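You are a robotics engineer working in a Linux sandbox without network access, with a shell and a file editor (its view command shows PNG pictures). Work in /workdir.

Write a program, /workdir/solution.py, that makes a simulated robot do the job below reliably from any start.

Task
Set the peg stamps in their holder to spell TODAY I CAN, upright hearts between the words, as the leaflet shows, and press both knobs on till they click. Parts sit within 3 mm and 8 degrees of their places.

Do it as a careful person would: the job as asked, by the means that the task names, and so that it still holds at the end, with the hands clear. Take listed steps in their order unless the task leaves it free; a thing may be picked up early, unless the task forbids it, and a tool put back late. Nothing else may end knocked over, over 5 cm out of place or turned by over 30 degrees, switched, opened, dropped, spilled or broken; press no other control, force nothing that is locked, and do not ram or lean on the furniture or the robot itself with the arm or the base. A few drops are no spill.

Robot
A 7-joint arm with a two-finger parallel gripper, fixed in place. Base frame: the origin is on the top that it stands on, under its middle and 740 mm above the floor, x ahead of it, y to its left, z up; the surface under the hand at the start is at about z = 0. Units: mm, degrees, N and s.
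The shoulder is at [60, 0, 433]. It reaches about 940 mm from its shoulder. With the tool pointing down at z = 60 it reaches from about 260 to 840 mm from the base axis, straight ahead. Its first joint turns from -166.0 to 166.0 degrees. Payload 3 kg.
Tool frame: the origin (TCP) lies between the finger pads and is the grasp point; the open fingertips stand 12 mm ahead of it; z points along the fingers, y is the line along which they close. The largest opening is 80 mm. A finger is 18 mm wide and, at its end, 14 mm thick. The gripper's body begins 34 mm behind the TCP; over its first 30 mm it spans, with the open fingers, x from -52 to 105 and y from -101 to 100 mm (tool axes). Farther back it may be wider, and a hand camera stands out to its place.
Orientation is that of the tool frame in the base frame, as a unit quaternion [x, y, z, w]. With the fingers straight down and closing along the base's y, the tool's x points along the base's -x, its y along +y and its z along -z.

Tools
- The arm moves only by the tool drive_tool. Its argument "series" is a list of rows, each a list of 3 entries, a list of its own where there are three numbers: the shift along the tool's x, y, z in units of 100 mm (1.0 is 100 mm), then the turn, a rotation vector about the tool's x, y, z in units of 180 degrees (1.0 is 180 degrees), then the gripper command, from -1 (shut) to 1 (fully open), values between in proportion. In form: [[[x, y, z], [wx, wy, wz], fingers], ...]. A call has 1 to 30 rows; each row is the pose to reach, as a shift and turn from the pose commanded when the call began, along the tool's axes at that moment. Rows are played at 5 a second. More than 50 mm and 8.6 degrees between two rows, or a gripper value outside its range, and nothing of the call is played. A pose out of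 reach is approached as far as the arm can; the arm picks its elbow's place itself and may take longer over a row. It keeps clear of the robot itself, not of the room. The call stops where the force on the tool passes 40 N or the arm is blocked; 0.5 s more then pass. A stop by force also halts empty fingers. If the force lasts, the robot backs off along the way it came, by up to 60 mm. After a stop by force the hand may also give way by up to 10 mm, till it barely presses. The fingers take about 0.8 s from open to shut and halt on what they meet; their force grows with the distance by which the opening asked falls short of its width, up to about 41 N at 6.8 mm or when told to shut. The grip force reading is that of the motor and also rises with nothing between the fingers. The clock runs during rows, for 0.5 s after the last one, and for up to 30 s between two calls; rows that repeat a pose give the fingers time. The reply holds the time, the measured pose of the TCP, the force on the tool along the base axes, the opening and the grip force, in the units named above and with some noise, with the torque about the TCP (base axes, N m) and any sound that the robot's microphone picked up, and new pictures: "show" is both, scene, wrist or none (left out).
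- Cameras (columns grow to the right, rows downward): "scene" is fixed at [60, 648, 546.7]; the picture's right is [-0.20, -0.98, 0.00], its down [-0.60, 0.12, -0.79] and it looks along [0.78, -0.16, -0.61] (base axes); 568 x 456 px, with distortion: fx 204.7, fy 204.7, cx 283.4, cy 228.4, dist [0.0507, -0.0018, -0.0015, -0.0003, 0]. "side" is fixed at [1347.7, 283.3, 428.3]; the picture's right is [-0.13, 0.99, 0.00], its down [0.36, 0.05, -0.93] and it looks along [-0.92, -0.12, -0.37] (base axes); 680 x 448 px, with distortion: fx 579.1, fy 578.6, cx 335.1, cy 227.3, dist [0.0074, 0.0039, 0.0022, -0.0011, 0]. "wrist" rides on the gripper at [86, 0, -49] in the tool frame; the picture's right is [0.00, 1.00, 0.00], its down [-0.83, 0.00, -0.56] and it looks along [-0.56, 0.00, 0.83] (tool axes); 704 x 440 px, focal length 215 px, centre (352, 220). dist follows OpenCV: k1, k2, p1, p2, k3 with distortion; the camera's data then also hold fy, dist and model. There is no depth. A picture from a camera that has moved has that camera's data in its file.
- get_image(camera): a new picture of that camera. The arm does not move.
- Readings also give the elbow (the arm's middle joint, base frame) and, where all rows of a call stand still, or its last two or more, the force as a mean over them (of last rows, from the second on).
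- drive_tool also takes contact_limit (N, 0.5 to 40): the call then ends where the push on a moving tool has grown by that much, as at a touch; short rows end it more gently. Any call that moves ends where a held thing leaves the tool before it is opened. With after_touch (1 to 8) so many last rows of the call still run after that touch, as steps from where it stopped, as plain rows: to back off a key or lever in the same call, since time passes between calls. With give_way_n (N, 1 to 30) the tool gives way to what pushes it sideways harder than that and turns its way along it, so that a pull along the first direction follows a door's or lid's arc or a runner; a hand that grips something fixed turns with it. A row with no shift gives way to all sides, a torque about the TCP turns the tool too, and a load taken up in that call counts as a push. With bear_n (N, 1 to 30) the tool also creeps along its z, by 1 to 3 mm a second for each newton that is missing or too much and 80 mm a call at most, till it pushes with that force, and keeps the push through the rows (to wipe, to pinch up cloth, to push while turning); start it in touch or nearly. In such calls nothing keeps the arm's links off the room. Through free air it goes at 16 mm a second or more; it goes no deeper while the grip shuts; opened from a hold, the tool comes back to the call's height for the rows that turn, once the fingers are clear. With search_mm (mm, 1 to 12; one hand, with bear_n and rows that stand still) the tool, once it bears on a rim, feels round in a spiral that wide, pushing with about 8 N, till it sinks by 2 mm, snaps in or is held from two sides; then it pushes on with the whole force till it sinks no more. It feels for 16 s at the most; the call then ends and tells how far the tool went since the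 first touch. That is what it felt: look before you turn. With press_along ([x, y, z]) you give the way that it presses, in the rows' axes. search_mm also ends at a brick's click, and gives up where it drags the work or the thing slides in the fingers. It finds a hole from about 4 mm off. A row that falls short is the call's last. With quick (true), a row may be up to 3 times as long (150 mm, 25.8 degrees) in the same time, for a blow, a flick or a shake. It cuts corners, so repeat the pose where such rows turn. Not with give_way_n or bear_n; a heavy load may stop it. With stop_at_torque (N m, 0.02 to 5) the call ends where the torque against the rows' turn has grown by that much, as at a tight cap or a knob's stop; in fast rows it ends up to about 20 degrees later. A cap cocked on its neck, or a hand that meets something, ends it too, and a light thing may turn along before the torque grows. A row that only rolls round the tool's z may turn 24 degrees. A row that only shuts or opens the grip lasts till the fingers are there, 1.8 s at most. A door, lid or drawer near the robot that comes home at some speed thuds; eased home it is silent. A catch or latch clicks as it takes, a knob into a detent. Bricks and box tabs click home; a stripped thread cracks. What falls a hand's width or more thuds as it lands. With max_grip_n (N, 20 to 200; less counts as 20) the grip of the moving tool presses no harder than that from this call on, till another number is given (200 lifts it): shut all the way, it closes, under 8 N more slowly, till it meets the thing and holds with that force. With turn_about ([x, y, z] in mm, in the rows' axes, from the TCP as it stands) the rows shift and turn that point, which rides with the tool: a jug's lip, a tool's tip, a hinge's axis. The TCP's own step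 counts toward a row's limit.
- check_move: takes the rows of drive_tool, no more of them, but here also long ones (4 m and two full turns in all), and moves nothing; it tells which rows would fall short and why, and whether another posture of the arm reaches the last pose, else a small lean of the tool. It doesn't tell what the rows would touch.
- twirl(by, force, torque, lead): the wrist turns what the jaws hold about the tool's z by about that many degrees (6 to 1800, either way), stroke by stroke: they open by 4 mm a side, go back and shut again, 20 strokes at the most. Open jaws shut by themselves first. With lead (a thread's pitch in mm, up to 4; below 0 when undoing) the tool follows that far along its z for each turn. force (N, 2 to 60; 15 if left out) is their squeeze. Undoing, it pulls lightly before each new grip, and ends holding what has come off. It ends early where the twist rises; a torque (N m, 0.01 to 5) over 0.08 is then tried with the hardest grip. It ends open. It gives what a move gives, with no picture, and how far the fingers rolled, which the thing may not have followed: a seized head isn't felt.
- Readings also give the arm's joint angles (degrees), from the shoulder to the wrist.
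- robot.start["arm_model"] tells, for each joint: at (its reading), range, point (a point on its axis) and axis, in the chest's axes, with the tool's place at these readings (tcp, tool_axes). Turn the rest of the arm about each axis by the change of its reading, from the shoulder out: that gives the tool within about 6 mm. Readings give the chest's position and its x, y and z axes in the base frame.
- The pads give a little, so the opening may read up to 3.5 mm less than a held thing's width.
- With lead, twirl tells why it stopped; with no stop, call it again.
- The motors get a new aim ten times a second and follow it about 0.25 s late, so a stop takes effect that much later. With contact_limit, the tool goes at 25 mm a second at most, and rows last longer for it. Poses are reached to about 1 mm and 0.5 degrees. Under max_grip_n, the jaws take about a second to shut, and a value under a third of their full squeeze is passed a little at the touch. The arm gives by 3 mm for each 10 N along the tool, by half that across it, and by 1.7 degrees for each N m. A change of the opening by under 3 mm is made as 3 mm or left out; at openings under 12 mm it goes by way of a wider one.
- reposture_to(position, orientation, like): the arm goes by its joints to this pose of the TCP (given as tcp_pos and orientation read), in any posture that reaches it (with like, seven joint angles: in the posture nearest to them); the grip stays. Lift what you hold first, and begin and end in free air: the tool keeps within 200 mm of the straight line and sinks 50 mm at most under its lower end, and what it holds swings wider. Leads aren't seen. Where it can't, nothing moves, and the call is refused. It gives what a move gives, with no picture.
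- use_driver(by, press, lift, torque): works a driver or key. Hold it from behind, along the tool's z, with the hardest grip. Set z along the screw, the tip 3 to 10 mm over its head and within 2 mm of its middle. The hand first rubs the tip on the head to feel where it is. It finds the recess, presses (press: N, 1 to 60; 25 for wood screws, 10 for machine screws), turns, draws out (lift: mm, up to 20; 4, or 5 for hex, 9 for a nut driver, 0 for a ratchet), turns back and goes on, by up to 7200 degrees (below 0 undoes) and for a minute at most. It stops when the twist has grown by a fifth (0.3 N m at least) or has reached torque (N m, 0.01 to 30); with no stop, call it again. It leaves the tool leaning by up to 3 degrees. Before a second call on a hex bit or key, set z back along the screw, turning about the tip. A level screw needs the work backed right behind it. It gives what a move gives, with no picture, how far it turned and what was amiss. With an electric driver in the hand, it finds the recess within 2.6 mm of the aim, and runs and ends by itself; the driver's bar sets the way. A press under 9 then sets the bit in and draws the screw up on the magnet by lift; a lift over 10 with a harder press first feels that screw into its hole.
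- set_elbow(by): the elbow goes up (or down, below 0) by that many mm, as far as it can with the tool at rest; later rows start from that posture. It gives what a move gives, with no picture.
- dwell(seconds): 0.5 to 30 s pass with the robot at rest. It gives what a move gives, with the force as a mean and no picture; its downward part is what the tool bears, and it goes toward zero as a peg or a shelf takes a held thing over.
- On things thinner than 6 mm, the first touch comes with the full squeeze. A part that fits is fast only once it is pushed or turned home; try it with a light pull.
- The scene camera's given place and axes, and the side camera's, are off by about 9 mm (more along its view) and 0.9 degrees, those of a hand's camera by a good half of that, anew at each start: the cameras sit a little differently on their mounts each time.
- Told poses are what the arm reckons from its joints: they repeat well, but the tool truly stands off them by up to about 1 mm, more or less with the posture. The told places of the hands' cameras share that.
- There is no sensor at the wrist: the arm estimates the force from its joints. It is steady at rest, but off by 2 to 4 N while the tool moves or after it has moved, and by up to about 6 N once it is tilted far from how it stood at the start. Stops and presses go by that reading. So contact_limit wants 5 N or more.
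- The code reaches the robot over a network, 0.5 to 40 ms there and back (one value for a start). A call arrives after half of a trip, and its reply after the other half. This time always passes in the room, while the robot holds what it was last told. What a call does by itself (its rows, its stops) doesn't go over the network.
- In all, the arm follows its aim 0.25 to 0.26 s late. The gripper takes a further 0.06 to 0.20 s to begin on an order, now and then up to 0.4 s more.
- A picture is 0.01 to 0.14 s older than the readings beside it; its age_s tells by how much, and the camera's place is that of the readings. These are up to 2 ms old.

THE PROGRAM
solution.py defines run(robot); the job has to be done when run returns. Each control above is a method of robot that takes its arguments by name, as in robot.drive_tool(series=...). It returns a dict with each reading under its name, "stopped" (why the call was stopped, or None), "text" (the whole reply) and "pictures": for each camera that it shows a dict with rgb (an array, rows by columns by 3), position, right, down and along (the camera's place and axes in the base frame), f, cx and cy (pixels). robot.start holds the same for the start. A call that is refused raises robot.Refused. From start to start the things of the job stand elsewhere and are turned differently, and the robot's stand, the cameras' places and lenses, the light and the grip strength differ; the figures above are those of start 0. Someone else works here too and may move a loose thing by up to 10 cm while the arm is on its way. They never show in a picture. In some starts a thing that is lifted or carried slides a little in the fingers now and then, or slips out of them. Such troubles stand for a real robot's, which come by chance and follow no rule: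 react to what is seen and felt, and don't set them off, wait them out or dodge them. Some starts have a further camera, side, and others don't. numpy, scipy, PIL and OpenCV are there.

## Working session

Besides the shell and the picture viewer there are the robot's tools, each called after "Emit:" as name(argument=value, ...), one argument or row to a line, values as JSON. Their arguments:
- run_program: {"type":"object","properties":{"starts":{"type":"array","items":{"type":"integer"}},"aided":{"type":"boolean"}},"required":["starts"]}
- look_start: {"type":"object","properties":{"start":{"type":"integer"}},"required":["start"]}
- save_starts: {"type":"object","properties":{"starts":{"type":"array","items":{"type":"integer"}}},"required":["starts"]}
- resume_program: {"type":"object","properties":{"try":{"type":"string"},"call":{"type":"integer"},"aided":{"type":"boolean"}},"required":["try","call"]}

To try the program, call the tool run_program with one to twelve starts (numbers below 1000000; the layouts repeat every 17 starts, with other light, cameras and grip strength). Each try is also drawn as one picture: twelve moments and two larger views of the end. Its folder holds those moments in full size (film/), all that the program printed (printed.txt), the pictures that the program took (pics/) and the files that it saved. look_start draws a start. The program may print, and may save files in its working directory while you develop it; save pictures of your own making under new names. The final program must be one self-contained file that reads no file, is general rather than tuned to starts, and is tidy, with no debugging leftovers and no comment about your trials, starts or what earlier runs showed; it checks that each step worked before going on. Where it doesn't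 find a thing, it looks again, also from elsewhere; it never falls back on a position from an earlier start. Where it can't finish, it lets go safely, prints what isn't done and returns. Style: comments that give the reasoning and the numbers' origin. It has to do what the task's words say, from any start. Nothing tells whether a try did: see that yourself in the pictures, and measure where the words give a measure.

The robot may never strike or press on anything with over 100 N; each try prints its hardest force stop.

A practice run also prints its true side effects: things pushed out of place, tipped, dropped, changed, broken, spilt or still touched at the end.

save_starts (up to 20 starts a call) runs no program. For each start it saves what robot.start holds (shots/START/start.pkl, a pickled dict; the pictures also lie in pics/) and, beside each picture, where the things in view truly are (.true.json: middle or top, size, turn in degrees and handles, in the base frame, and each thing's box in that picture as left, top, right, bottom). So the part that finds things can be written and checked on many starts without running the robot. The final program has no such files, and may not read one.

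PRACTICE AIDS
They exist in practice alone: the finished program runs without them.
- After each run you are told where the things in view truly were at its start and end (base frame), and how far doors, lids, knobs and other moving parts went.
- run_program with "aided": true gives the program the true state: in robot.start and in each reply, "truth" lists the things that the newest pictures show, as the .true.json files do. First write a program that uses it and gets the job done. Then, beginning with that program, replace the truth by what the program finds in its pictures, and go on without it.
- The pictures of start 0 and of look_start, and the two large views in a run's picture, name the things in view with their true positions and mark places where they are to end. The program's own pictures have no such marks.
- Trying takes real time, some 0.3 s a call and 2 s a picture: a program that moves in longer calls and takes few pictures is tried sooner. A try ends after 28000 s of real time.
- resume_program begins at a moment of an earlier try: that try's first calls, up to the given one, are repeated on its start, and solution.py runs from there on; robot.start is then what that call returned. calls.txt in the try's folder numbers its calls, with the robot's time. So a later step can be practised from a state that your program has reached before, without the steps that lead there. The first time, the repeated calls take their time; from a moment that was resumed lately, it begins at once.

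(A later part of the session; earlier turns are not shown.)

```bash
cd /workdir && ls runs/024_start212 && cat runs/024_start212/printed.txt && sed -n 420,860p solution.py
```

```text
calls.txt
film
film.png
pics
printed.txt
solution.py
Looking again: the part has slipped out of the fingers.
Looking again: the stamp is not seen in its place.
Looking again: the stamp is not seen in its place.
Looking again: the stamp is not seen in its place.
Done: the holder reads TODAY I CAN and both knobs have clicked.
class Place(namedtuple("Place", "name kind x z")):
    """What belongs in a place, and where its top is in the holder's frame (origin on the middle of the bar's top)."""

    def pose_on(self, holder):
        return Pose(holder.to_base([self.x, 0, self.z]), holder.yaw)


HOLES = [Place(glyph, "stamp", (i - (len(PHRASE) - 1) / 2) * PITCH, HEAD_HEIGHT) for i, glyph in enumerate(PHRASE)]
PLACES = HOLES + [Place("knob", "knob", side * PIN_X, PART_HEIGHT) for side in (-1, 1)]


def holder_edges(filled=()):
    """The outline of the bar's top and of its empty holes, in the holder's frame."""
    z = -0.5  # the edges are broken, so they show a little below the top
    rims = [rectangle_edges(HOLE / 2, HOLE / 2, 4, (hole.x, 0, z)) * [[1], [1], [-1]]
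            for hole in HOLES if hole not in filled]
    return np.concatenate([rectangle_edges(BAR_SIZE[0] / 2, BAR_SIZE[1] / 2, 5, (0, 0, z))] + rims)


def search_holder(view, board, filled, lift):
    """The holder's rough pose anywhere on the board: a bright bar with dark holes in a dark surround.

    Its height is in doubt by lift, and is tried out to four times that.
    """
    step = 2.0

    def matches(height, yaws):
        grid = board.to_base(raster(BOARD_SIZE[0] / 2, BOARD_SIZE[1] / 2 + 20, step, height - BOARD_TOP))
        seen = view.sees(grid).astype(np.float32)
        level = np.log(view.sample(view.red, grid) + 5) * seen
        mean = cv2.GaussianBlur(level, (0, 0), 7) / (cv2.GaussianBlur(seen, (0, 0), 7) + 1e-3)
        contrast = np.clip((level - mean) / 0.25, -1, 1) * seen
        for yaw in yaws:
            x, y, _ = np.moveaxis(raster(200, 200, step) @ about_z(yaw - board.yaw), -1, 0)
            beyond = np.maximum(abs(x) - BAR_SIZE[0] / 2, abs(y) - BAR_SIZE[1] / 2)
            pattern = (beyond < 0) - (abs(beyond - 6) < 6).astype(np.float32)
            for hole in HOLES:
                pattern[np.maximum(abs(x - hole.x), abs(y)) < HOLE / 2] = 0 if hole in filled else -1
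            score = cv2.filter2D(contrast, -1, pattern, borderType=cv2.BORDER_CONSTANT)
            yield score.max(), Pose(grid.reshape(-1, 3)[score.argmax()], yaw)

    def best(found):
        return max(found, key=lambda match: match[0])[1]

    rough = best(matches(BAR_TOP, board.yaw + np.arange(-90, 90, 2.0)))
    return best(match for k in range(-4, 5) for match in matches(BAR_TOP + k * lift, rough.yaw + np.arange(-2, 2.1)))


def fit_holder(view, holder, filled, lift):
    """Refine the holder's pose in one picture, its height being in doubt by lift; also gives the agreement."""
    solids = [place.pose_on(holder).to_base(solid) for place in filled for solid in SOLIDS[place.kind]]
    clues = [Clue(view, view.red, holder_edges(filled), view.without(solids))]
    # Stamps hide the holes behind them, so the sides of their labels help to tell where the bar lies lengthwise.
    labels = [rectangle_edges(LABEL / 2, LABEL / 2, 8, (hole.x, 0, hole.z)) for hole in HOLES if hole in filled]
    if labels:
        edges = np.concatenate(labels)
        clues.append(Clue(view, view.blue, edges[edges[:, 2, 0] != 0], view.clear))
    shifts = raster(11, 8, 1.0).reshape(-1, 3) @ holder.axes.T  # under half a pitch, since the holes repeat
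    scores = edge_scores(clues, holder, shifts, 1.0) - 0.001 * np.linalg.norm(shifts, axis=1)
    near = sliding(holder.moved(shifts[scores.argmax()]))
    return fit_edges(clues, lambda c: near(c).moved([0, 0, c[3]]), [3, 3, 5, lift], (4, 2.5, 2))


def locate_holder(view, board, filled, reading, lift):
    """The holder's pose anywhere on the board, with x toward about the heading reading; and the agreement."""
    rough = search_holder(view, board, filled, lift)
    found, _ = fit_holder(view, Pose(rough.at, reading + wrap(rough.yaw - reading, 180)), filled, lift)
    # The holes repeat and the bar's ends may be hidden, so that can be out by a whole number of holes.
    rated = []
    for guess in (found.moved(count * PITCH * found.axes[:, 0]) for count in range(-2, 3)):
        legible = {hole for hole in HOLES if read_label(view, hole.pose_on(guess))[GLYPHS.index(hole.name), 0] > 0.65}
        pose, share = fit_holder(view, guess, filled | legible, lift)
        rated.append((share + 0.05 * len(legible), pose, share))
    return max(rated, key=lambda fit: fit[0])[1:]


def calibrate(views, holders):
    """The wrist camera's mounting error, from pictures of the holder taken from all sides.

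    holders are the fits to the single pictures. With the right mounting they all agree on one pose.
    Returns the mounting error, that pose and the share of edges that agree in each picture.
    """
    clues = [Clue(view, view.red, holder_edges(), view.clear) for view in views]
    holder_of = sliding(Pose(np.median([h.at for h in holders], axis=0), holders[0].yaw).at_height(BAR_TOP))
    spread = np.array([6, 6, 6, 0.6, 0.6, 0.6, 20, 20, 10])  # the mounting's as told
    change = np.zeros(9)

    def errors(c, found):
        for view in views:
            view.remount(c[:6])
        return np.concatenate([misses(clue, holder_of(c[6:]), e) * e.weights for clue, e in zip(clues, found)]
                              + [0.5 * c / spread])

    for scale in (3, 0.5, 0.35):
        found = [find_edges(clue, holder, 2) for clue, holder in zip(clues, holders)]
        change = least_squares(errors, change, args=(found,), loss="cauchy", f_scale=scale).x
        errors(change, found)
        holders = [holder_of(change[6:])] * len(views)
    return change[:6], holders[0], [agreement([clue], holders[0], [e]) for clue, e in zip(clues, found)]


# ---------------------------------------------------------------- reading the labels

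def arc(x, y, radius_x, radius_y, start, end):
    angles = np.radians(np.linspace(start, end, 24))
    return list(zip(x + radius_x * np.cos(angles), y + radius_y * np.sin(angles)))


# The middle lines of the bold letters on the labels, in mm.
STROKES = {
    "T": [[(-4.8, 5.7), (4.8, 5.7)], [(0, 5.7), (0, -7)]],
    "O": [arc(0, 0, 4.6, 5.4, 0, 360), arc(0, 0, 5.1, 5.4, 0, 360)],  # its thick sides tell it from a quarter turn
    "D": [[(-4.5, -5.7), (-4.5, 5.7)] + arc(-0.3, 0, 5.2, 5.7, 90, -90) + [(-4.5, -5.7)]],
    "A": [[(-5.3, -7), (-0.4, 6.6), (0.4, 6.6), (5.3, -7)], [(-3, -2.3), (3, -2.3)]],
    "Y": [[(-4.9, 7), (0, -0.6), (4.9, 7)], [(0, -0.6), (0, -7)]],
    "I": [[(0, 7), (0, -7)]],
    "C": [arc(0.2, 0, 5.3, 5.9, 32, 328)],
    "N": [[(-4.6, -7), (-4.6, 6.6), (-3.9, 6.4), (3.9, -6.4), (4.6, -6.6), (4.6, 7)]],
    "B": [[(-4.5, 0.2)] + arc(1, 3, 3.2, 2.8, -90, 90) + [(-4.5, 5.8), (-4.5, -5.8)] + arc(1.3, -2.8, 3.5, 3, -90, 90)],
    "E": [[(4.4, 5.7), (-4, 5.7), (-4, -5.7), (4.7, -5.7)], [(-4, 0.1), (3.9, 0.1)]],
    "R": [[(-4.6, -7), (-4.6, 5.7)] + arc(1, 2.6, 3.5, 3.1, 90, -90) + [(-4.6, -0.5)], [(1.2, -0.8), (5, -7)]],
    "*": [arc(3.5, 2.9, 2.4, 2.4, -45, 180) + arc(-3.5, 2.9, 2.4, 2.4, 0, 225) + [(0, -4.6), (5.2, 1.2)]],
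}
GLYPHS = list(STROKES)
HALF_TURN = ("I", "O", "N")  # these stamps look the same after a half turn, on the label and on the sides
GLYPH_GRID = raster(9, 9, 0.5)


def flatten(patch):
    """A patch without its mean and slope (shade, glare), as a unit vector: products are correlations."""
    plane = GLYPH_GRID.reshape(-1, 3) + [0, 0, 1]
    rest = patch.ravel() - plane @ (plane.T @ patch.ravel() / (plane ** 2).sum(0))
    return rest / (np.linalg.norm(rest) + 1e-6)


def draw_glyph(glyph):
    """The glyph as it looks on GLYPH_GRID, turned by 0 to 3 quarter turns."""
    paper = np.full((181, 181), 255, np.uint8)  # 0.1 mm a pixel
    lines = [np.round(np.array(line) * [10, -10] + 90).astype(np.int32) for line in STROKES[glyph]]
    cv2.polylines(paper, lines, False, 0, 24)  # strokes are 2.4 mm wide
    if glyph == "*":
        cv2.fillPoly(paper, lines, 0)
    paper[:20] = paper[-20:] = 255  # and end square, 7 mm from the middle
    patch = cv2.GaussianBlur(paper.astype(np.float32), (0, 0), 6)[::5, ::5]
    return [flatten(np.rot90(patch, quarter)) for quarter in range(4)]


TEMPLATES = np.array([draw_glyph(glyph) for glyph in GLYPHS])


def read_label(view, pose):
    """How well the label at this pose matches each glyph at each quarter turn."""
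    return TEMPLATES @ flatten(view.sample(view.green, pose.to_base(GLYPH_GRID)))


# ---------------------------------------------------------------- stamps and knobs

def block(width, top, bottom):
    return lattice([-width / 2, width / 2], [-width / 2, width / 2], [top, bottom])


def turned(*profile):
    """Points on a solid of revolution, given by its radii at some heights."""
    return np.array([radius * heading(angle) + [0, 0, z] for radius, z in profile for angle in range(0, 360, 15)])


# Each kind of part as two convex solids. The origin is the middle of its top; a letter reads along x.
SOLIDS = {
    "stamp": [block(HEAD, 0, -HEAD_HEIGHT), np.r_[block(PEG, -HEAD_HEIGHT, -29), block(16, -29, -PART_HEIGHT)]],
    "knob": [turned((10, 0), (13.2, -1.5), (14.3, -4), (14.4, -8), (13.4, -15)),
             turned((STEM / 2, -15), (STEM / 2, -PART_HEIGHT))],
}
LABEL_EDGES = rectangle_edges(LABEL / 2, LABEL / 2, 2.5)


def lowest(kind, pose):
    return pose.to_base(np.concatenate(SOLIDS[kind]))[:, 2].min()


class Part:
    """A stamp or a knob, with what the pictures so far say about it."""

    def __init__(self, kind, pose, sharpness=0.0, matches=None):
        self.kind, self.pose, self.sharpness = kind, pose, sharpness
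        self.votes = np.zeros(TEMPLATES.shape[:2])  # by glyph, and by quarter turns from pose.yaw
        if matches is not None:
            # A label that is blurred or washed out by glare matches nothing well, and counts for little.
            self.votes = matches * (min(sharpness, 2) / (1.05 - matches.max())) ** 2

    @property
    def name(self):
        return GLYPHS[self.votes.max(1).argmax()] if self.votes.any() else self.kind

    @property
    def letter_yaw(self):
        quarters = self.votes[self.votes.max(1).argmax()].argmax()
        return self.pose.yaw + 90 * (quarters % 2 if self.name in HALF_TURN else quarters)

    @property
    def standing(self):
        """Whether it is known to stand upright, as opposed to a part that has fallen."""
        return self.sharpness > 0

    @property
    def middle(self):
        return self.pose.to_base([0, 0, -PART_HEIGHT / 2])

    def solids(self):
        return [self.pose.to_base(solid) for solid in SOLIDS[self.kind]]

    def distance(self, points):
        """Distance of points from the prism or cylinder that encloses the part."""
        local = self.pose.to_local(points)
        if self.kind == "knob":
            local[:, 0], local[:, 1] = np.hypot(local[:, 0], local[:, 1]), 0
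        half = (KNOB if self.kind == "knob" else HEAD) / 2
        return box_distance(local, (-half, -half, -PART_HEIGHT), (half, half, 0))

    def is_gone(self, view):
        inside = self.pose.to_base(lattice([-6, 0, 6], [-6, 0, 6], [-4, -12]))
        return view.sharpness(self.pose.at) > 0.5 and view.sees(inside).all() \
            and np.median(view.sample(view.tint, inside)) > GREEN

    def learn(self, seen, trust):
        """Add a new sighting of the same part; its pose is taken over if trusted."""
        quarters = int(round((seen.pose.yaw - self.pose.yaw) / 90))
        self.votes = self.votes + np.roll(seen.votes, quarters, axis=1)
        if trust:
            self.pose = Pose(seen.pose.at, seen.pose.yaw - 90 * quarters, seen.pose.tilt)
            self.sharpness = seen.sharpness


def peaks(score, least, spacing):
    """Row and column of the local maxima above a level, the highest first."""
    rows, columns = np.nonzero((score > least) & (score == cv2.dilate(score, np.ones((spacing, spacing), np.uint8))))
    return sorted(zip(rows, columns), key=lambda spot: -score[spot])[:25]


def plan_view(view, board, step, z):
    """A grid at height z, in the board's axes, round the camera's foot; and where parts are looked for in it.

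    That is up to 100 mm off the board, but not on the leaflet, which has pictures of them.
    """
    grid = Pose([view.place[0], view.place[1], z], board.yaw).to_base(raster(280, 280, step))
    return grid, view.shows_well(grid) & board.covers(grid, 100) & (board.leaflet_distance(grid) > 0)


def along_ray(view, points, z):
    """The points at height z that show at the same pixels."""
    rays = points - view.place
    return view.place + rays * (z - view.place[2]) / rays[..., 2:]


def fit_label(view, pose):
    """The stamp whose label lies near this pose, or None. Under glare it is found by its edges, but not read."""
    pose, share = fit_edges([Clue(view, view.blue, LABEL_EDGES, view.clear)], sliding(pose), [3, 3, 10], (3, 2, 1.5))
    matches = read_label(view, pose)
    legible = matches.max() > 0.65  # a clear label matches its glyph by 0.8 to 0.98
    if share < (0.7 if legible else 0.9) or not view.sees(pose.to_base(raster(10, 10, 10))).all():
        return None
    return Part("stamp", pose, view.sharpness(pose.at), matches if legible else None)


def find_stamps(view, board):
    """Upright stamps: a label is bluer than the wood or board next to it on all four sides."""
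    grid, shown = plan_view(view, board, 1.0, PART_TOP)
    level = np.log(view.sample(view.blue, grid) + 5)
    best, yaws = np.zeros(level.shape, np.float32), np.zeros(level.shape)
    for yaw in range(-90, 0, 10):  # so a stamp that is the same both ways up gets turned the shorter way
        sides = []
        for side in range(4):
            across, along, _ = np.moveaxis(raster(16, 16, 1.0) @ about_z(yaw + 90 * side), -1, 0)
            inner, outer = (np.clip(1.3 - abs(across - r), 0, 1) * (abs(along) < 9) for r in (8.7, 11.8))
            sides.append(cv2.filter2D(level, -1, inner / inner.sum() - outer / outer.sum()))
        score = np.min(sides, axis=0) * shown
        yaws[score > best], best = yaw, np.maximum(score, best)
    found = [fit_label(view, Pose(along_ray(view, grid[spot], board.floor(grid[spot]) + PART_HEIGHT),
                                  board.yaw + yaws[spot])) for spot in peaks(best, 0.1, 21)]
    return [part for part in found if part and part.name in GLYPHS]


def outline_clues(views, clears, kind, pose):
    """On the board a part shows by its colour; lower down, on the wooden table, by being darker and by its label."""
    clues, on_board = [], lowest(kind, pose) > BOARD_TOP / 2
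    for view, clear in zip(views, clears):
        clues.append(Clue(view, view.unlike_board if on_board else view.dark, outline(view, pose, SOLIDS[kind]), clear))
        eye = pose.to_local(view.place)
        if not on_board and kind == "stamp" and eye[2] > 0.3 * np.linalg.norm(eye):
            clues.append(Clue(view, view.unlike_wood, LABEL_EDGES, clear))
    return clues


def fit_outline(views, clears, kind, pose, pose_of=sliding, spread=(4, 4, 10)):
    """Fit a part's silhouette in one or more views; also gives the agreement."""
    for reaches in ((5, 3), (2, 2)):
        pose, share = fit_edges(outline_clues(views, clears, kind, pose), pose_of(pose), spread, reaches)
    return pose, share


def woodenness(views, spot):
    """The share of wood in what shows about a spot."""
    return np.mean([view.sample(view.wooden, spot + lattice(*[np.linspace(-8, 8, 5)] * 3)) for view in views])


def in_front(solids, floor):
    """The solids that can hide something that rests at this height."""
    return [solid for solid in solids if solid[:, 2].max() > floor + 5]


def find_knobs(view, board, solids):
    """Upright knobs: grey discs on the green, at the height of their widest part."""
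    step = 2.0
    grid, shown = plan_view(view, board, step, PART_TOP - 8)
    clear = view.without(solids)
    grey = (abs(view.sample(view.tint, grid)) < GREEN) & view.sees(grid, clear)
    radius = np.linalg.norm(raster(26, 26, step), axis=-1)
    disc, ring = radius < 12, abs(radius - 22) < 4
    score = cv2.filter2D(grey.astype(np.float32), -1, disc / disc.sum() - ring / ring.sum())
    found = []
    for spot in peaks(cv2.GaussianBlur(score, (0, 0), 1) * shown * board.covers(grid), 0.4, 15):
        pose, share = fit_outline([view], [clear], "knob", Pose(grid[spot], 0).at_height(PART_TOP))
        if share > 0.65 and woodenness([view], pose.to_base([0, 0, -PART_HEIGHT / 2])) < 0.15:
            found.append(Part("knob", pose, view.sharpness(pose.at)))
    return found


def find_strays(view, board, bar, solids):
    """Spots with something that is not on the map: wood on the holder, not green on the board, dark on the table."""
    step = 2.0
    grid, shown = plan_view(view, board, step, BOARD_TOP + HEAD / 2)
    behind = along_ray(view, grid, BOARD_TOP)
    wood = view.sample(view.wooden, grid) > 0.5
    grey = (view.sample(view.tint, grid) < GREEN) & view.sees(grid, view.without(bar, 4))
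    # The table's grain varies by a tenth; a part is darker than all round it by a quarter or more.
    level = np.log(view.sample(view.blue, grid) + 5)
    dark = cv2.morphologyEx(level, cv2.MORPH_BLACKHAT, cv2.getStructuringElement(cv2.MORPH_ELLIPSE, (27, 27))) > 0.2
    on_table = ~board.covers(behind, 3) & (board.leaflet_distance(behind) > 0)
    odd = ((wood | grey) & board.covers(behind, -6) | dark & on_table) & view.sees(grid, view.without(solids, 3))
    disc = np.linalg.norm(raster(12, 12, step), axis=-1) < 11
    score = cv2.GaussianBlur(cv2.filter2D(odd.astype(np.float32), -1, disc / disc.sum()), (0, 0), 2) * shown
    return [(score[spot], grid[spot]) for spot in peaks(score, 0.4, 15)]


def resting(kind, middle, yaw, tilt, floor=BOARD_TOP):
    """The pose of a part with its middle above a point and its lowest corner at the floor's height."""
    pose = Pose([middle[0], middle[1], 0], yaw, tilt)
    pose = pose.moved(pose.axes[:, 2] * [1, 1, 0] * PART_HEIGHT / 2)
    return pose.moved([0, 0, floor - lowest(kind, pose)])


def tumbling(pose):
    """The poses near this one of a part that may lie any way; it turns about its middle."""
    def pose_of(c):
        middle = Pose(pose.to_base([0, 0, -PART_HEIGHT / 2]) + c[:3], pose.yaw + c[3], pose.tilt + c[4])
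        return middle.moved(middle.axes[:, 2] * PART_HEIGHT / 2)
    return pose_of


def fit_fallen(views, solids, kind, spot, floor):
    """The part that lies near a spot, from its silhouettes in two views or more, and their agreement; or None."""
    views = [view for view in views if view.shows_well(spot)]
    if len(views) < 2 or (woodenness(views, spot) < 0.25 if kind == "stamp" else woodenness(views, spot) > 0.7):
        return None
    clears = [view.without(in_front(solids, floor)) for view in views]
    if floor:  # it may lean on the holder or lie on top of it
        steps = np.arange(-18, 19, 3)
        shifts, tilts, width = lattice(steps, steps, [0, 5, 10, BAR_TOP - BOARD_TOP]), range(0, 181, 30), 2.0
    else:  # the spot is as much the part's shadow as the part
        shifts, tilts, width = raster(30, 30, 1.5).reshape(-1, 3), (0, 90 if kind == "stamp" else 70, 180), 1.0
    rough = []
    for tilt in tilts:
        for yaw in range(0, 360 if tilt % 180 else 90, 15):
            pose = resting(kind, spot, yaw, tilt, floor)
            # Lying flat on the board is far likelier than leaning on something.
            scores = edge_scores(outline_clues(views, clears, kind, pose), pose, shifts, width) \
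                - 0.03 * (shifts[:, 2] != 0) - 0.03 * (tilt % 90 != 0)
            rough.append((scores.max(), pose.moved(shifts[scores.argmax()])))
    rough.sort(key=lambda r: -r[0])
    fits = [fit_outline(views, clears, kind, pose, tumbling, (4, 4, 3, 10, 8)) for _, pose in rough[:8]]
    pose, share = max(fits, key=lambda fit: fit[1])
    if abs(wrap(pose.tilt, 180)) < 12:  # on its foot or on its head
        pose = tumbling(pose)([0, 0, 0, 0, -wrap(pose.tilt, 180)])
        pose = Pose(pose.at, pose.yaw, round(pose.tilt))
    least = 0.45 if floor else 0.55  # the table's grain has edges of its own
    return (Part(kind, pose), share) if share > least else None


def held_clues(view, kind, pose):
    """What shows of a held part whatever is behind it; its far side is left out."""
    edges = outline(view, pose, SOLIDS[kind], 1.5)
    everywhere = np.ones_like(view.clear)
    if kind == "knob":  # it is darker than the board and the holder, but not than the pads beside it
        models = [(-view.green, edges[abs(edges[:, 0, 1]) < 12.5])]
    else:  # wood is redder than the board, the holder and the pads
        models = [(view.red - view.blue, edges[edges[:, 0, 2] < -1]),
                  (view.blue, LABEL_EDGES[LABEL_EDGES[:, 2, 0] > -0.5])]
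    return [Clue(view, image, model, everywhere) for image, model in models if len(model)]


def fit_held(view, kind, pose):
    """The pose of a part between the pads, which let it slide and tip in their own plane only."""
    def in_pads(base):
        return lambda c: tumbling(base)([*about_z(base.yaw) @ c[:3], 0, c[3]])

    shifts = lattice(np.arange(-10, 10.1, 1), [0], np.arange(-14, 8.1, 1)) @ about_z(pose.yaw).T
    rough = []
    for tip in range(-32, 33, 4):
        tipped = in_pads(pose)([0, 0, 0, tip])
        scores = edge_scores(held_clues(view, kind, tipped), tipped, shifts, 0.8) \
            - 0.003 * np.linalg.norm(shifts, axis=1) - 0.001 * abs(tip)
        rough.append((scores.max(), tipped.moved(shifts[scores.argmax()])))
    rough.sort(key=lambda r: -r[0])
    fits = [fit_edges(held_clues(view, kind, near), in_pads(near), [2, 1, 2, 4], (2.5, 1.5)) for _, near in rough[:3]]
    return max(fits, key=lambda fit: fit[1])


# ---------------------------------------------------------------- the arm

SHORT = "the arm fell short"


class Kinematics:
    """The arm's joints as robot.start tells them, to choose postures with the elbow upright."""

    def __init__(self, start):
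        model, chest = start["arm_model"], np.array(start["chest position"])
        self.zero, self.limits = np.array(model["at"]), np.array(model["range"])
        self.points, self.tcp = np.array(model["point"]) + chest, np.array(model["tcp"]) + chest
        self.axes = np.array(model["axis"]) / np.linalg.norm(model["axis"], axis=1)[:, None]
        self.tool_axes = np.array(model["tool_axes"]).T
        self.shoulder = self.points[1]

    def forward(self, joints):
        """The TCP, the tool's axes, and a point on each joint's axis with that axis."""
        rotation, shift, points, axes = np.eye(3), np.zeros(3), [], []
        for point, axis, angle in zip(self.points, self.axes, np.radians(joints - self.zero)):
            points.append(rotation @ point + shift)
            axes.append(rotation @ axis)
            step = turn(axis * angle)
            shift, rotation = shift + rotation @ (point - step @ point), rotation @ step
        return rotation @ self.tcp + shift, rotation @ self.tool_axes, np.array(points), np.array(axes)
```

View /workdir/runs/024_start203/film.png

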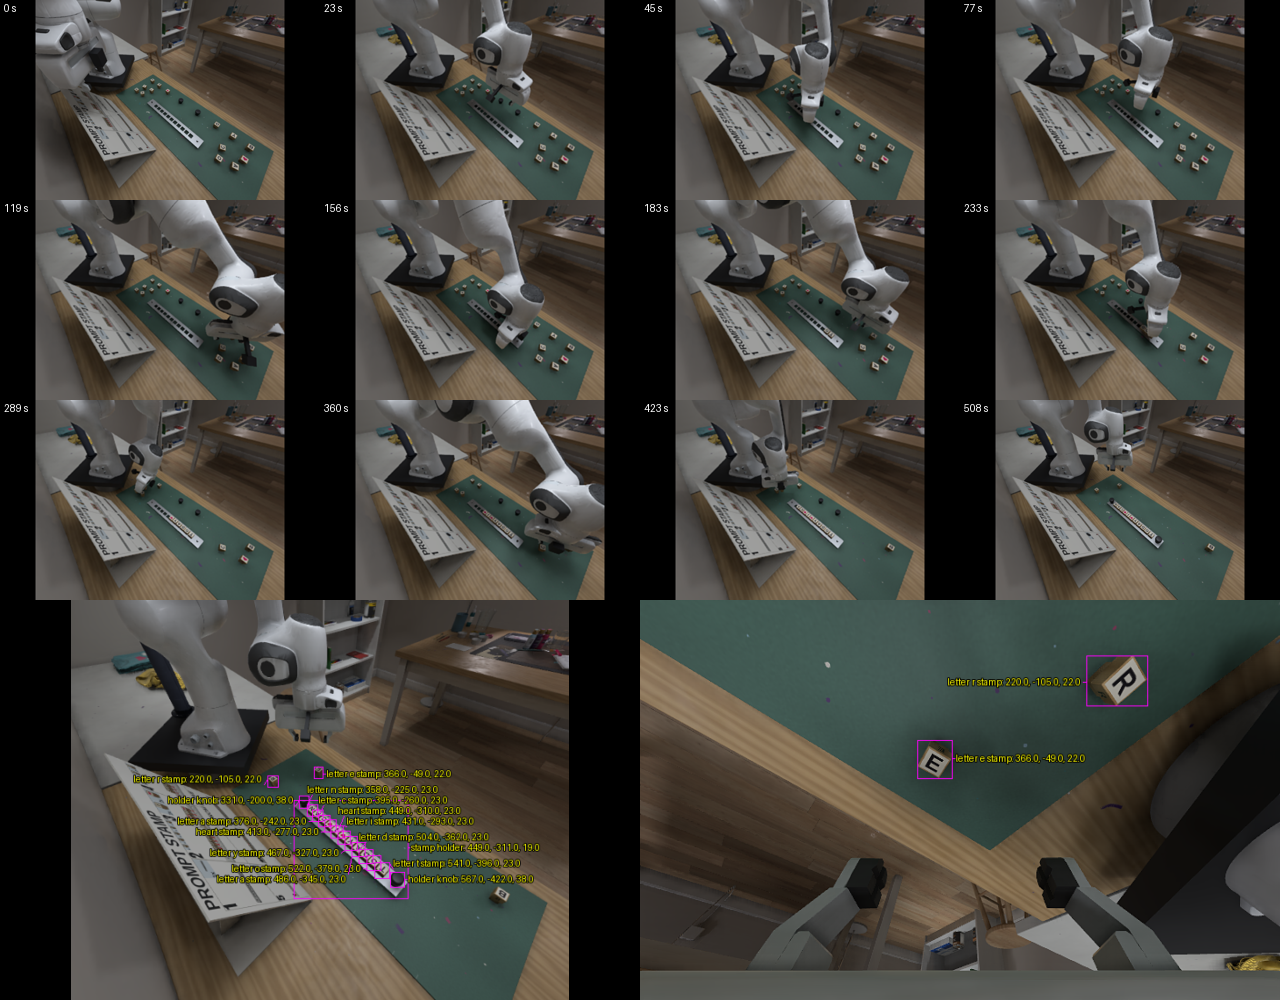

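```bash
cd /workdir && sed -n 860,1360p solution.py
```

```text
        return rotation @ self.tcp + shift, rotation @ self.tool_axes, np.array(points), np.array(axes)

    def bearing(self, point):
        return angle_of(point - self.shoulder)

    def roll(self, pose):
        """Joint 7 at this pose with the elbow upright, within the turn that is centred on its range."""
        middle = self.limits[6].mean()
        return middle + wrap(self.bearing(pose.at) + 180 - pose.yaw - middle)

    def posture(self, pose):
        """Joint angles for a pose, with joints 3 and 5 as near to zero as can be; None if out of reach."""
        low, high = self.limits[:, 0] + 1, self.limits[:, 1] - 1
        low[3] = 34  # the elbow is straight at 27 degrees, where the arm cannot move outward
        # Near its end stops joint 7 leaves its turning to the elbow, which then swings far out.
        low[6], high[6] = low[6] + 7, high[6] - 7
        if not low[6] < self.roll(pose) < high[6]:
            return None
        joints = np.array([self.bearing(pose.at), 40, 0, 110, 0, 30, self.roll(pose)])
        pull, goal = 1e-4 * np.array([0, 0, 1, 0, 0.5, 0, 0]), pose.axes
        for _ in range(40):
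            tcp, tool_axes, points, axes = self.forward(joints)
            error = np.r_[(pose.at - tcp) / 300, turn_vector(goal @ tool_axes.T)]
            jacobian = np.r_[np.cross(axes, tcp - points).T / 300, axes.T]
            step = np.degrees(np.linalg.solve(jacobian.T @ jacobian + np.diag(pull + 2e-4),
                                              jacobian.T @ error - pull * np.radians(joints)))
            before, joints = joints, np.clip(joints + step * min(1, 25 / (abs(step).max() + 1e-9)), low, high)
            if abs(joints - before).max() < 0.1:
                break
        return joints if np.linalg.norm(error) * 300 < 0.7 and self.upright(joints) else None

    def upright(self, joints, most=100):
        """Whether the elbow keeps to the plane through shoulder and wrist and stays ahead of the shoulder.

        Nothing keeps the arm's links off the room, and a wall can be within 200 mm of the shoulder.
        """
        points = self.forward(joints)[2]
        ahead, aside, _ = (points[3] - self.shoulder) @ about_z(self.bearing(points[4]))
        return ahead > 20 and abs(aside) < most


class Arm:
    """Moves the tool to poses in the base frame and keeps the newest reading."""

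    def __init__(self, robot):
        self.robot, self.reading = robot, robot.start
        self.kinematics = Kinematics(robot.start)
        self.pose = self.measured  # the commanded pose, which rows are counted from
        self.opening = 80.0
        self.sounds = []

    @property
    def measured(self):
        axes = Rotation.from_quat(self.reading["orientation"]).as_matrix()
        return ToolPose(self.reading["tcp_pos"], angle_of(axes[:, 1]) + 90,
                        np.degrees(np.arctan2(axes[2, 0], -axes[2, 2])))

    @property
    def gap(self):
        return self.reading["finger_gap"]

    @property
    def joints(self):
        return np.array(self.reading["joint angles"])

    def path(self, start, goal, step=40.0):
        """Poses along a straight line, turning the way round that keeps joint 7 within its range."""
        kin = self.kinematics
        yaw = wrap(kin.bearing(goal.at) - kin.bearing(start.at)) - (kin.roll(goal) - kin.roll(start))
        if abs(wrap(goal.yaw - start.yaw)) < 10:
            yaw = wrap(goal.yaw - start.yaw)
        tilt = goal.tilt - start.tilt
        count = int(max(1, np.ceil(np.linalg.norm(goal.at - start.at) / step), np.ceil(np.hypot(yaw, tilt) / 8)))
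        return [ToolPose(start.at + t * (goal.at - start.at), start.yaw + t * yaw, start.tilt + t * tilt)
                for t in np.arange(1, count + 1) / count]

    def rows(self, poses):
        axes = self.pose.axes
        return [[(self.pose.to_local(pose.at) / 100).tolist(), (turn_vector(axes.T @ pose.axes) / np.pi).tolist(),
                 self.opening / 40 - 1] for pose in poses]

    def drive(self, poses, **options):
        """One call through the poses; returns why it did not get to the last one, if it did not."""
        self.reading = self.robot.drive_tool(series=self.rows(poses), **options)
        self.sounds.append(str(self.reading.get("heard")))
        astray = np.linalg.norm(self.measured.at - poses[-1].at) > 3  # poses are reached to about 1 mm
        self.pose = self.measured if self.reading["stopped"] or astray else poses[-1]
        return self.reading["stopped"] or (SHORT if astray else None)

    def move(self, goal, step=40.0, **options):
        """Go straight to a pose, in stretches between which the elbow is set upright again."""
        poses, retries = self.path(self.pose, goal, step), 1
        while poses:
            count = max(1, sum(abs(p.yaw - poses[0].yaw) + abs(p.tilt - poses[0].tilt) < 70 for p in poses[:24]))
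            stretch, poses = poses[:count], poses[count:]
            stopped = self.drive(stretch if poses else stretch + stretch[-1:], **options)
            if stopped == SHORT and retries:
                poses, retries = self.path(self.pose, goal, step), retries - 1
            elif stopped:
                return stopped
            if poses and not options:
                self.straighten()
        return None

    def straighten(self):
        """The arm lets its elbow drift while the tool turns; bring it back with the tool in place.

        The joints go there in steps of 20 degrees at most, over which the tool strays by a few mm only.
        """
        joints, wanted = self.joints, self.kinematics.posture(self.pose)
        cramped = abs(joints[6] - self.kinematics.limits[6]).min() < 40
        if wanted is None or abs(wanted - joints)[[0, 2, 6] if cramped else [0, 2]].max() < 14:
            return
        for like in np.linspace(joints, wanted, int(abs(wanted - joints).max() / 20) + 2)[1:]:
            try:
                self.reading = self.robot.reposture_to(
                    position=self.pose.at.tolist(), like=like.tolist(),
                    orientation=Rotation.from_matrix(self.pose.axes).as_quat().tolist())
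            except self.robot.Refused:
                return
            if self.reading["stopped"]:
                self.pose = self.measured
                return

    def grip(self, opening, **options):
        self.opening = opening
        return self.drive([self.pose], **options)

    def allows(self, poses):
        """Whether the robot itself says that it can go through these poses without meeting its own body."""
        way = []
        for goal in poses:
            way += self.path(way[-1] if way else self.pose, goal, 150)
        way = way[::-1][::len(way) // 30 + 1][::-1]
        try:
            return "would fall short" not in self.robot.check_move(series=self.rows(way))
        except self.robot.Refused:
            return False


# ---------------------------------------------------------------- what stands where

def hand_points(gap):
    """Points on the hand's lower surfaces in tool axes, no more than 10 mm apart."""
    inner, outer = gap / 2, gap / 2 + FINGER_THICKNESS
    across = np.linspace(-FINGER_WIDTH / 2, FINGER_WIDTH / 2, 3)
    finger = np.r_[lattice(across, np.linspace(inner, outer, 3), [TIP, 2]),
                   lattice(across, [outer + 2], [-8]), lattice(across, [outer + 8], [-20])]
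    body = lattice(np.linspace(-30, 30, 7), np.linspace(-101, 101, 21), [BODY])
    # The body's full span in x comes from two narrow boxes: the camera, and one on the other side.
    boxes = np.r_[lattice([-52, -42], np.linspace(-18, 18, 5), [-43, -84]),
                  lattice(np.linspace(65, 105, 5), np.linspace(-18, 18, 5), [-38, -75])]
    flanks = lattice([-32, 0, 32], np.linspace(-101, 101, 11), [-65, -100])
    return np.r_[finger, finger * [1, -1, 1], body, boxes, flanks]


CLOSED_HAND = hand_points(0)


class Scene:
    """The program's map of the board."""

    def __init__(self):
        self.board = None
        self.holder = None  # the middle of its top, with x the way that the phrase reads
        self.loose = []
        self.filled = set()
        self.unchecked = set()  # filled places whose stamps are still to be read again

    def pose_in(self, place):
        return place.pose_on(self.holder)

    def seated(self):
        return [Part(place.kind, self.pose_in(place)) for place in self.filled]

    def open_places(self):
        return [place for place in PLACES if place not in self.filled]

    def solids(self):
        return [solid for part in self.loose + self.seated() for solid in part.solids()]

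    def bar(self):
        """The bar as short solids, since one end of it may be behind the camera."""
        ends, half = np.linspace(-BAR_SIZE[0] / 2, BAR_SIZE[0] / 2, 9), BAR_SIZE[1] / 2
        return [self.holder.to_base(lattice(xs, [-half, half], [0, BOARD_TOP - BAR_TOP])) for xs in zip(ends, ends[1:])]

    def holder_distance(self, points):
        """Distance from the bar, as seen from above."""
        return box_distance(self.holder.to_local(points)[..., :2], -np.array(BAR_SIZE) / 2, np.array(BAR_SIZE) / 2)

    def sits_in(self, part, place):
        """Whether a stamp that was read is the right one and within the 3 mm and 8 degrees allowed."""
        off = wrap(part.letter_yaw - self.holder.yaw, 180 if place.name in HALF_TURN else 360)
        return part.name == place.name and apart(part.pose.at, self.pose_in(place).at) < 3 and abs(off) < 8

    def doubt(self, spot, radius):
        """Have the seated stamps near a spot read again."""
        self.unchecked |= self.filled & {hole for hole in HOLES if apart(self.pose_in(hole).at, spot) < radius}

    def covering(self, place):
        """The loose parts that are in a place or lie on top of it."""
        column = self.pose_in(place).to_base(lattice([-10, 0, 10], [-10, 0, 10], [-8, 2, 12]))
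        return [part for part in self.loose if part.distance(column).min() < 2]

    def read_holder(self, view):
        """Note which holes are seen to hold their own stamps."""
        for place in self.unchecked | (set(HOLES) - self.filled):
            seen = fit_label(view, self.pose_in(place))
            if seen and seen.sharpness > 0.6 and self.sits_in(seen, place):
                self.filled.add(place)
                self.unchecked.discard(place)
                self.loose = [part for part in self.loose if apart(part.middle, seen.middle) > 10]

    def update(self, view):
        """Bring the map up to date with the standing parts that a picture shows; returns the loose ones."""
        self.board.note_bare_table(view)
        self.read_holder(view)
        stamps = find_stamps(view, self.board)
        hidden = stamps + self.seated() + [part for part in self.loose if part.kind == "stamp" or not part.standing]
        knobs = find_knobs(view, self.board, self.bar() + [solid for part in hidden for solid in part.solids()])
        shown = []
        for seen in stamps + knobs:
            if any(apart(part.pose.at, seen.pose.at) < 10 for part in self.seated()):
                continue
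            known = min(self.loose, key=lambda part: apart(part.pose.at, seen.pose.at), default=None)
            if known and known.standing and known.kind == seen.kind and apart(known.pose.at, seen.pose.at) < 8:
                known.learn(seen, trust=seen.sharpness > min(known.sharpness, 1.0))
            else:
                known = seen
                self.loose = [part for part in self.loose if apart(part.middle, seen.middle) > 18] + [seen]
            shown.append(known)
        # A part is gone only if bare board shows where it stood; glare alone may hide a label.
        self.loose = [part for part in self.loose if part in shown or not part.is_gone(view)]
        return shown

    def strays(self, views):
        """Spots where something may lie that is not on the map: on seated stamps that cannot be read, or elsewhere."""
        found = [stray for view in views for stray in find_strays(view, self.board, self.bar(), self.solids())]
        spots = [self.pose_in(place).at + [0, 0, HEAD / 2] for place in sorted(self.unchecked)]
        for _, spot in sorted(found, key=lambda stray: -stray[0]):
            if all(apart(spot, other) > 15 for other in spots):
                spots.append(spot)
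        return spots

    def add_fallen(self, views, spots):
        """Fit the missing kinds of part at these spots, and put the best fits on the map."""
        fits = [fit_fallen(views, self.solids(), kind, spot,
                           spot[2] - HEAD / 2 if spot[2] > PART_TOP else self.board.floor(spot))
                for spot, kind in product(spots, self.missing())
                if all(apart(spot, part.middle) > 15 for part in self.loose)]
        for part, _ in sorted(filter(None, fits), key=lambda fit: -fit[1]):
            distinct = all(np.linalg.norm(part.middle - other.middle) > 18 for other in self.loose + self.seated())
            if part.kind in self.missing() and distinct:
                self.loose.append(part)

    def missing(self):
        """The kinds of which the map has fewer than the kit."""
        kinds = [part.kind for part in self.loose + self.seated()]
        kit = {"stamp": len(PHRASE) + len(SPARES), "knob": 2}
        return [kind for kind, count in kit.items() if kinds.count(kind) < count]

    def doubtful(self):
        """The standing parts of which the map has more than there can be, the least sharply seen first."""
        kit = [place.name for place in self.open_places()] + list(SPARES)
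        names = [part.name for part in self.loose]
        return sorted((part for part in self.loose if part.standing and names.count(part.name) > kit.count(part.name)),
                      key=lambda part: part.votes.max())

    def clearance(self, points, ignore=None, below=80):
        """The least distance of the points from anything known; only those below a height can meet a part."""
        (x0, x1), (y0, y1), top = STAND
        gaps = [points[:, 2] - BOARD_TOP, self.board.leaflet_distance(points),
                box_distance(points, (x0, y0, 0), (x1, y1, top)) - 4]  # the plate is known to 4 mm
        low = points[points[:, 2] < below]
        if len(low) and self.holder is not None:
            half = np.array([BAR_SIZE[0] / 2, BAR_SIZE[1] / 2, 0])
            local = self.holder.to_local(low)
            gaps.append(box_distance(local, -half - [0, 0, BAR_TOP], half))
            gaps += [box_distance(local - [x, 0, 0], (-PIN / 2, -PIN / 2, 0), (PIN / 2, PIN / 2, PIN_HEIGHT))
                     for x in (PIN_X, -PIN_X)]
            gaps += [part.distance(low) for part in self.loose + self.seated() if part is not ignore]
        return min(gap.min() for gap in gaps)


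class Hold(namedtuple("Hold", "kind at lean quarters")):
    """How a part sits between the pads.

    at is the middle of its top in tool axes, lean the tool's tilt at which it stands upright, and
    quarters the number of quarter turns from the tool's yaw to the way that its letter reads.
    """

    @classmethod
    def of(cls, part, tool):
        """The hold that results when the pads close on a part; they turn it square to themselves."""
        facing = 1 if abs(wrap(part.pose.yaw - tool.yaw)) < 135 else -1
        middle = Pose(part.middle, tool.yaw, facing * part.pose.tilt)
        return cls(part.kind, tool.to_local(middle.to_base([0, 0, PART_HEIGHT / 2])) * [1, 0, 1],
                   tool.tilt + middle.tilt, round((part.letter_yaw - tool.yaw) / 90))

    def part_at(self, tool):
        return Part(self.kind, Pose(tool.to_base(self.at), tool.yaw, self.lean - tool.tilt))

    def tool_for(self, pose):
        aim = ToolPose([0, 0, 0], pose.yaw, wrap(self.lean - pose.tilt))
        return aim.moved(pose.at - aim.to_base(self.at))

    def resting_tilt(self, steepest=56):
        """The part's tilt at which it is best let go: upright if possible, and with the hand clear of the board.

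        Near the board the tool can tilt from -26 to 56 degrees.
        """
        tool, tool_tilts = ToolPose([0, 0, 0], 0), np.arange(-26, steepest + 1)
        up = np.array([np.sin(np.radians(tool_tilts)), 0 * tool_tilts, -np.cos(np.radians(tool_tilts))])
        load = tool.to_local(np.concatenate(self.part_at(tool).solids()))
        fouled = (CLOSED_HAND @ up).min(0) < (load @ up).min(0) + 3
        tilts = wrap(self.lean - tool_tilts)
        return tilts[np.argmin(unrest(tilts) + 1000 * fouled)]


def settled(tilt):
    """The tilt at which a part comes to rest when let go.

    It tips off its foot from about 25 degrees on and off its head from about 40; half of that is safe.
    """
    return np.sign(tilt) * np.select([abs(tilt) <= 12, abs(tilt) < 160], [0, 90], 180)


def unrest(tilt):
    """The turning still to do if a part is let go at this tilt, plus the angle through which it falls."""
    return abs(settled(tilt)) + abs(tilt - settled(tilt))


# ---------------------------------------------------------------- getting about and looking

CARRY = 80.0  # TCP height for travel: a held part's foot then passes 14 mm over the other parts


class Surveyor:
    """Moves the hand safely over the board and keeps the map up to date."""

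    def __init__(self, robot):
        self.robot, self.arm, self.scene = robot, Arm(robot), Scene()
        self.mount, self.gains, self.calibrated = np.zeros(6), np.ones(3), False
        self.overviews = []  # the pictures that show the whole board
        self.hold = None
        self.mishaps = []  # where a part fell or the hand met something

    def look(self):
        view = View(self.robot.get_image(camera="wrist")["pictures"]["wrist"], self.mount, self.gains)
        view.hide_hand(self.arm.measured, self.arm.gap, 2 if self.calibrated else 20)
        if self.hold:
            view.clear = view.without(self.hold.part_at(self.arm.measured).solids(), 6)
        return view

    def reachable(self, pose):
        """Whether the arm gets there with its elbow upright and its wrist (75 mm in radius) off everything."""
        joints = self.arm.kinematics.posture(pose)
        if joints is None:
            return False
        wrist = np.r_[self.arm.kinematics.forward(joints)[2][4:], [pose.to_base([0, 0, -207])]]
        return self.scene.clearance(wrist, below=140) > 75

    def room(self, pose, gap, ignore=None):
        return self.scene.clearance(pose.to_base(hand_points(gap)), ignore)

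    def passable(self, pose):
        """Whether the hand, with what it holds, keeps 6 mm from everything at this pose."""
        load = self.hold.part_at(pose).solids() if self.hold else []
        hand = pose.to_base(hand_points(max(self.arm.gap, self.arm.opening)))
        return self.scene.clearance(np.concatenate([hand] + load)) > 6

    def route(self, goal):
        """Waypoints to a pose above the parts: straight if that is free, else higher or round about."""
        start = self.arm.pose
        routes = [[goal]]
        for z in np.array([0, 30]) + max(CARRY, start.at[2], goal.at[2]):
            up, over = start.at_height(z), goal.at_height(z)
            routes.append([up, over, goal])
            for at in ((start.at + goal.at) / 2, self.scene.board.at):
                before, after = (ToolPose([at[0], at[1], z], pose.yaw, 0) for pose in (start, goal))
                routes += [[up, after, over, goal], [up, before, after, over, goal]]
        for waypoints in routes:
            poses = [p for a, b in zip([start] + waypoints, waypoints) for p in self.arm.path(a, b, 15)]
            away = [p for p in poses if min(apart(p.at, start.at), apart(p.at, goal.at)) > 1 or p.at[2] > CARRY + 5]
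            if all(map(self.passable, away)) and all(map(self.reachable, away[3::4] + waypoints[1:] + [goal])):
                return waypoints
        return None

    def go(self, goal, **options):
        stopped = self.arm.move(goal, **options)
        self.check_grip()
        if stopped:
            raise Trouble(stopped)

    def check_grip(self):
        """The pads give by up to 3.5 mm; a smaller opening means that the part has left them."""
        if self.hold and (self.arm.gap < (STEM if self.hold.kind == "knob" else PEG) - 4
                          or "left the tool" in str(self.arm.reading["stopped"])):
            self.hold = None
            self.mishaps.append(self.arm.measured.at)
            raise Lost("the part has slipped out of the fingers", self.arm.measured.at)

    def rise(self):
        if self.arm.pose.at[2] < CARRY - 1:
            self.go(self.arm.pose.at_height(max(CARRY, self.arm.pose.at[2] + 30)))

    def travel(self, goal):
        waypoints = self.route(goal)
        if waypoints is None:
            raise Trouble("there is no free way")
        for pose in waypoints:
            if not np.allclose([*pose.at, pose.yaw, pose.tilt], [*self.arm.pose.at, *self.arm.pose[1:]], atol=0.5):
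                self.go(pose)
        self.arm.straighten()

    def look_at(self, target, azimuth, slant, distance, tilt=0.0):
        """A picture of a point from about this direction (slant from the vertical) and distance, or None."""
        options = product((0, 20, -20, 40, -40), (0, 25, -25, 50, -50), (0, 15, -15, 30), (1, 1.25))
        for aside, swing, lean, farther in sorted(
                options, key=lambda o: abs(o[0]) + 0.6 * abs(o[1]) + abs(o[2] - tilt) + 100 * o[3]):
            ray = np.sin(np.radians(slant)) * heading(azimuth + aside) + [0, 0, np.cos(np.radians(slant))]
            aim = ToolPose([0, 0, 0], azimuth + aside + swing, lean)
            pose = aim.moved(target + farther * distance * ray - aim.to_base(CAMERA))
            x, y, z = pose.to_local(target) - CAMERA
            # The picture reaches from 10 degrees behind the camera's foot to the fingertips at 50 degrees.
            in_sight = -5 < np.degrees(np.arctan2(-x, z)) < 46 and abs(y) < 0.7 * np.hypot(x, z)
            if in_sight and pose.at[2] > CARRY - 10 and self.passable(pose) and self.reachable(pose) \
                    and self.route(pose):
                self.travel(pose)
                return self.look()
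        return None

    def find_the_board(self):
        """Get above the board with its pose known, sweeping round if the first pictures miss it."""
        views = [View(self.robot.start["pictures"]["scene"]), self.look()]
        board, share = find_board(views)
        height = self.arm.pose.at[2]
        for bearing in (0, 35, -35):
            if share > 0.7:
                break
            self.arm.move(ToolPose(self.arm.kinematics.shoulder * [1, 1, 0] + 480 * heading(bearing)
                                   + [0, 0, max(height, 320)], bearing + 180))
            views.append(self.look())
            board, share = find_board(views)
        if share < 0.4:
            raise Trouble("the board is not to be seen")
        self.scene.board = board
        # Across first and down after that, since the hand may start above the leaflet.
        middle = ToolPose([board.at[0], board.at[1], height], self.arm.pose.yaw)
        self.go(middle)
        self.go(middle.at_height(190))
        self.arm.straighten()
        across = [self.look_at(board.at, board.yaw + side, 20, 230) for side in (90, -90)]
        self.overviews = views[1:] + [view for view in across if view]
        self.measure_board()
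        self.gains = white_balance(self.overviews, self.scene.board)

    def measure_board(self):
        for view in self.overviews:
            view.remount(self.mount)
        board, share = find_board(self.overviews)
        if share < 0.7:
            raise Trouble("the board is not seen whole")
        self.scene.board = facing_reader(board, self.overviews)

    def holder_in(self, view, anywhere=False):
        """The holder's pose in a picture, or None; it is looked for where it was unless told otherwise."""
        scene = self.scene
        # Till the camera is calibrated, the holder's height has to take up the error in the camera's place.
        lift = 0.01 if self.calibrated else 6
        if anywhere:  # the bar is the same from both ends, so the board tells which way it reads
            pose, share = locate_holder(view, scene.board, scene.filled, (scene.holder or scene.board).yaw, lift)
        else:
            pose, share = fit_holder(view, scene.holder, scene.filled, lift)
        if share > 0.7:
            return pose.at_height(BAR_TOP) if self.calibrated else pose

    def find_the_holder(self):
        """Find the holder anywhere on the board, from above its middle or from elsewhere."""
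        board = self.scene.board
        for x, side in product((0, 100, -100), (90, -90)):
            view = self.look_at(board.to_base([x, 20, 0]), board.yaw + side, 15, 210)
            holder = view and self.holder_in(view, anywhere=True)
            if holder:
                self.scene.holder = holder.at_height(BAR_TOP)
                return view
        raise Trouble("the holder is not to be seen")

    def calibrate_camera(self):
        """The mounting is good only if it explains all pictures, which it cannot if the holder was moved."""
        self.find_the_holder()
        holder, views, fits = self.scene.holder, [], []
        # Looks from four sides give the camera's shift and lean, and those from the ends its turn.
        for x, side, tilt in ((0, 90, 0), (-110, 180, 0), (0, 180, 0), (0, -90, 0), (110, 0, 0), (0, 0, 30)):
            view = self.look_at(holder.to_base([x, 0, 0]), holder.yaw + side, 25, 160, tilt)
            fit = view and self.holder_in(view, anywhere=True)
            if fit:
                views.append(view)
                fits.append(fit)
        if len(views) >= 4:
            mount, holder, shares = calibrate(views, fits)
```

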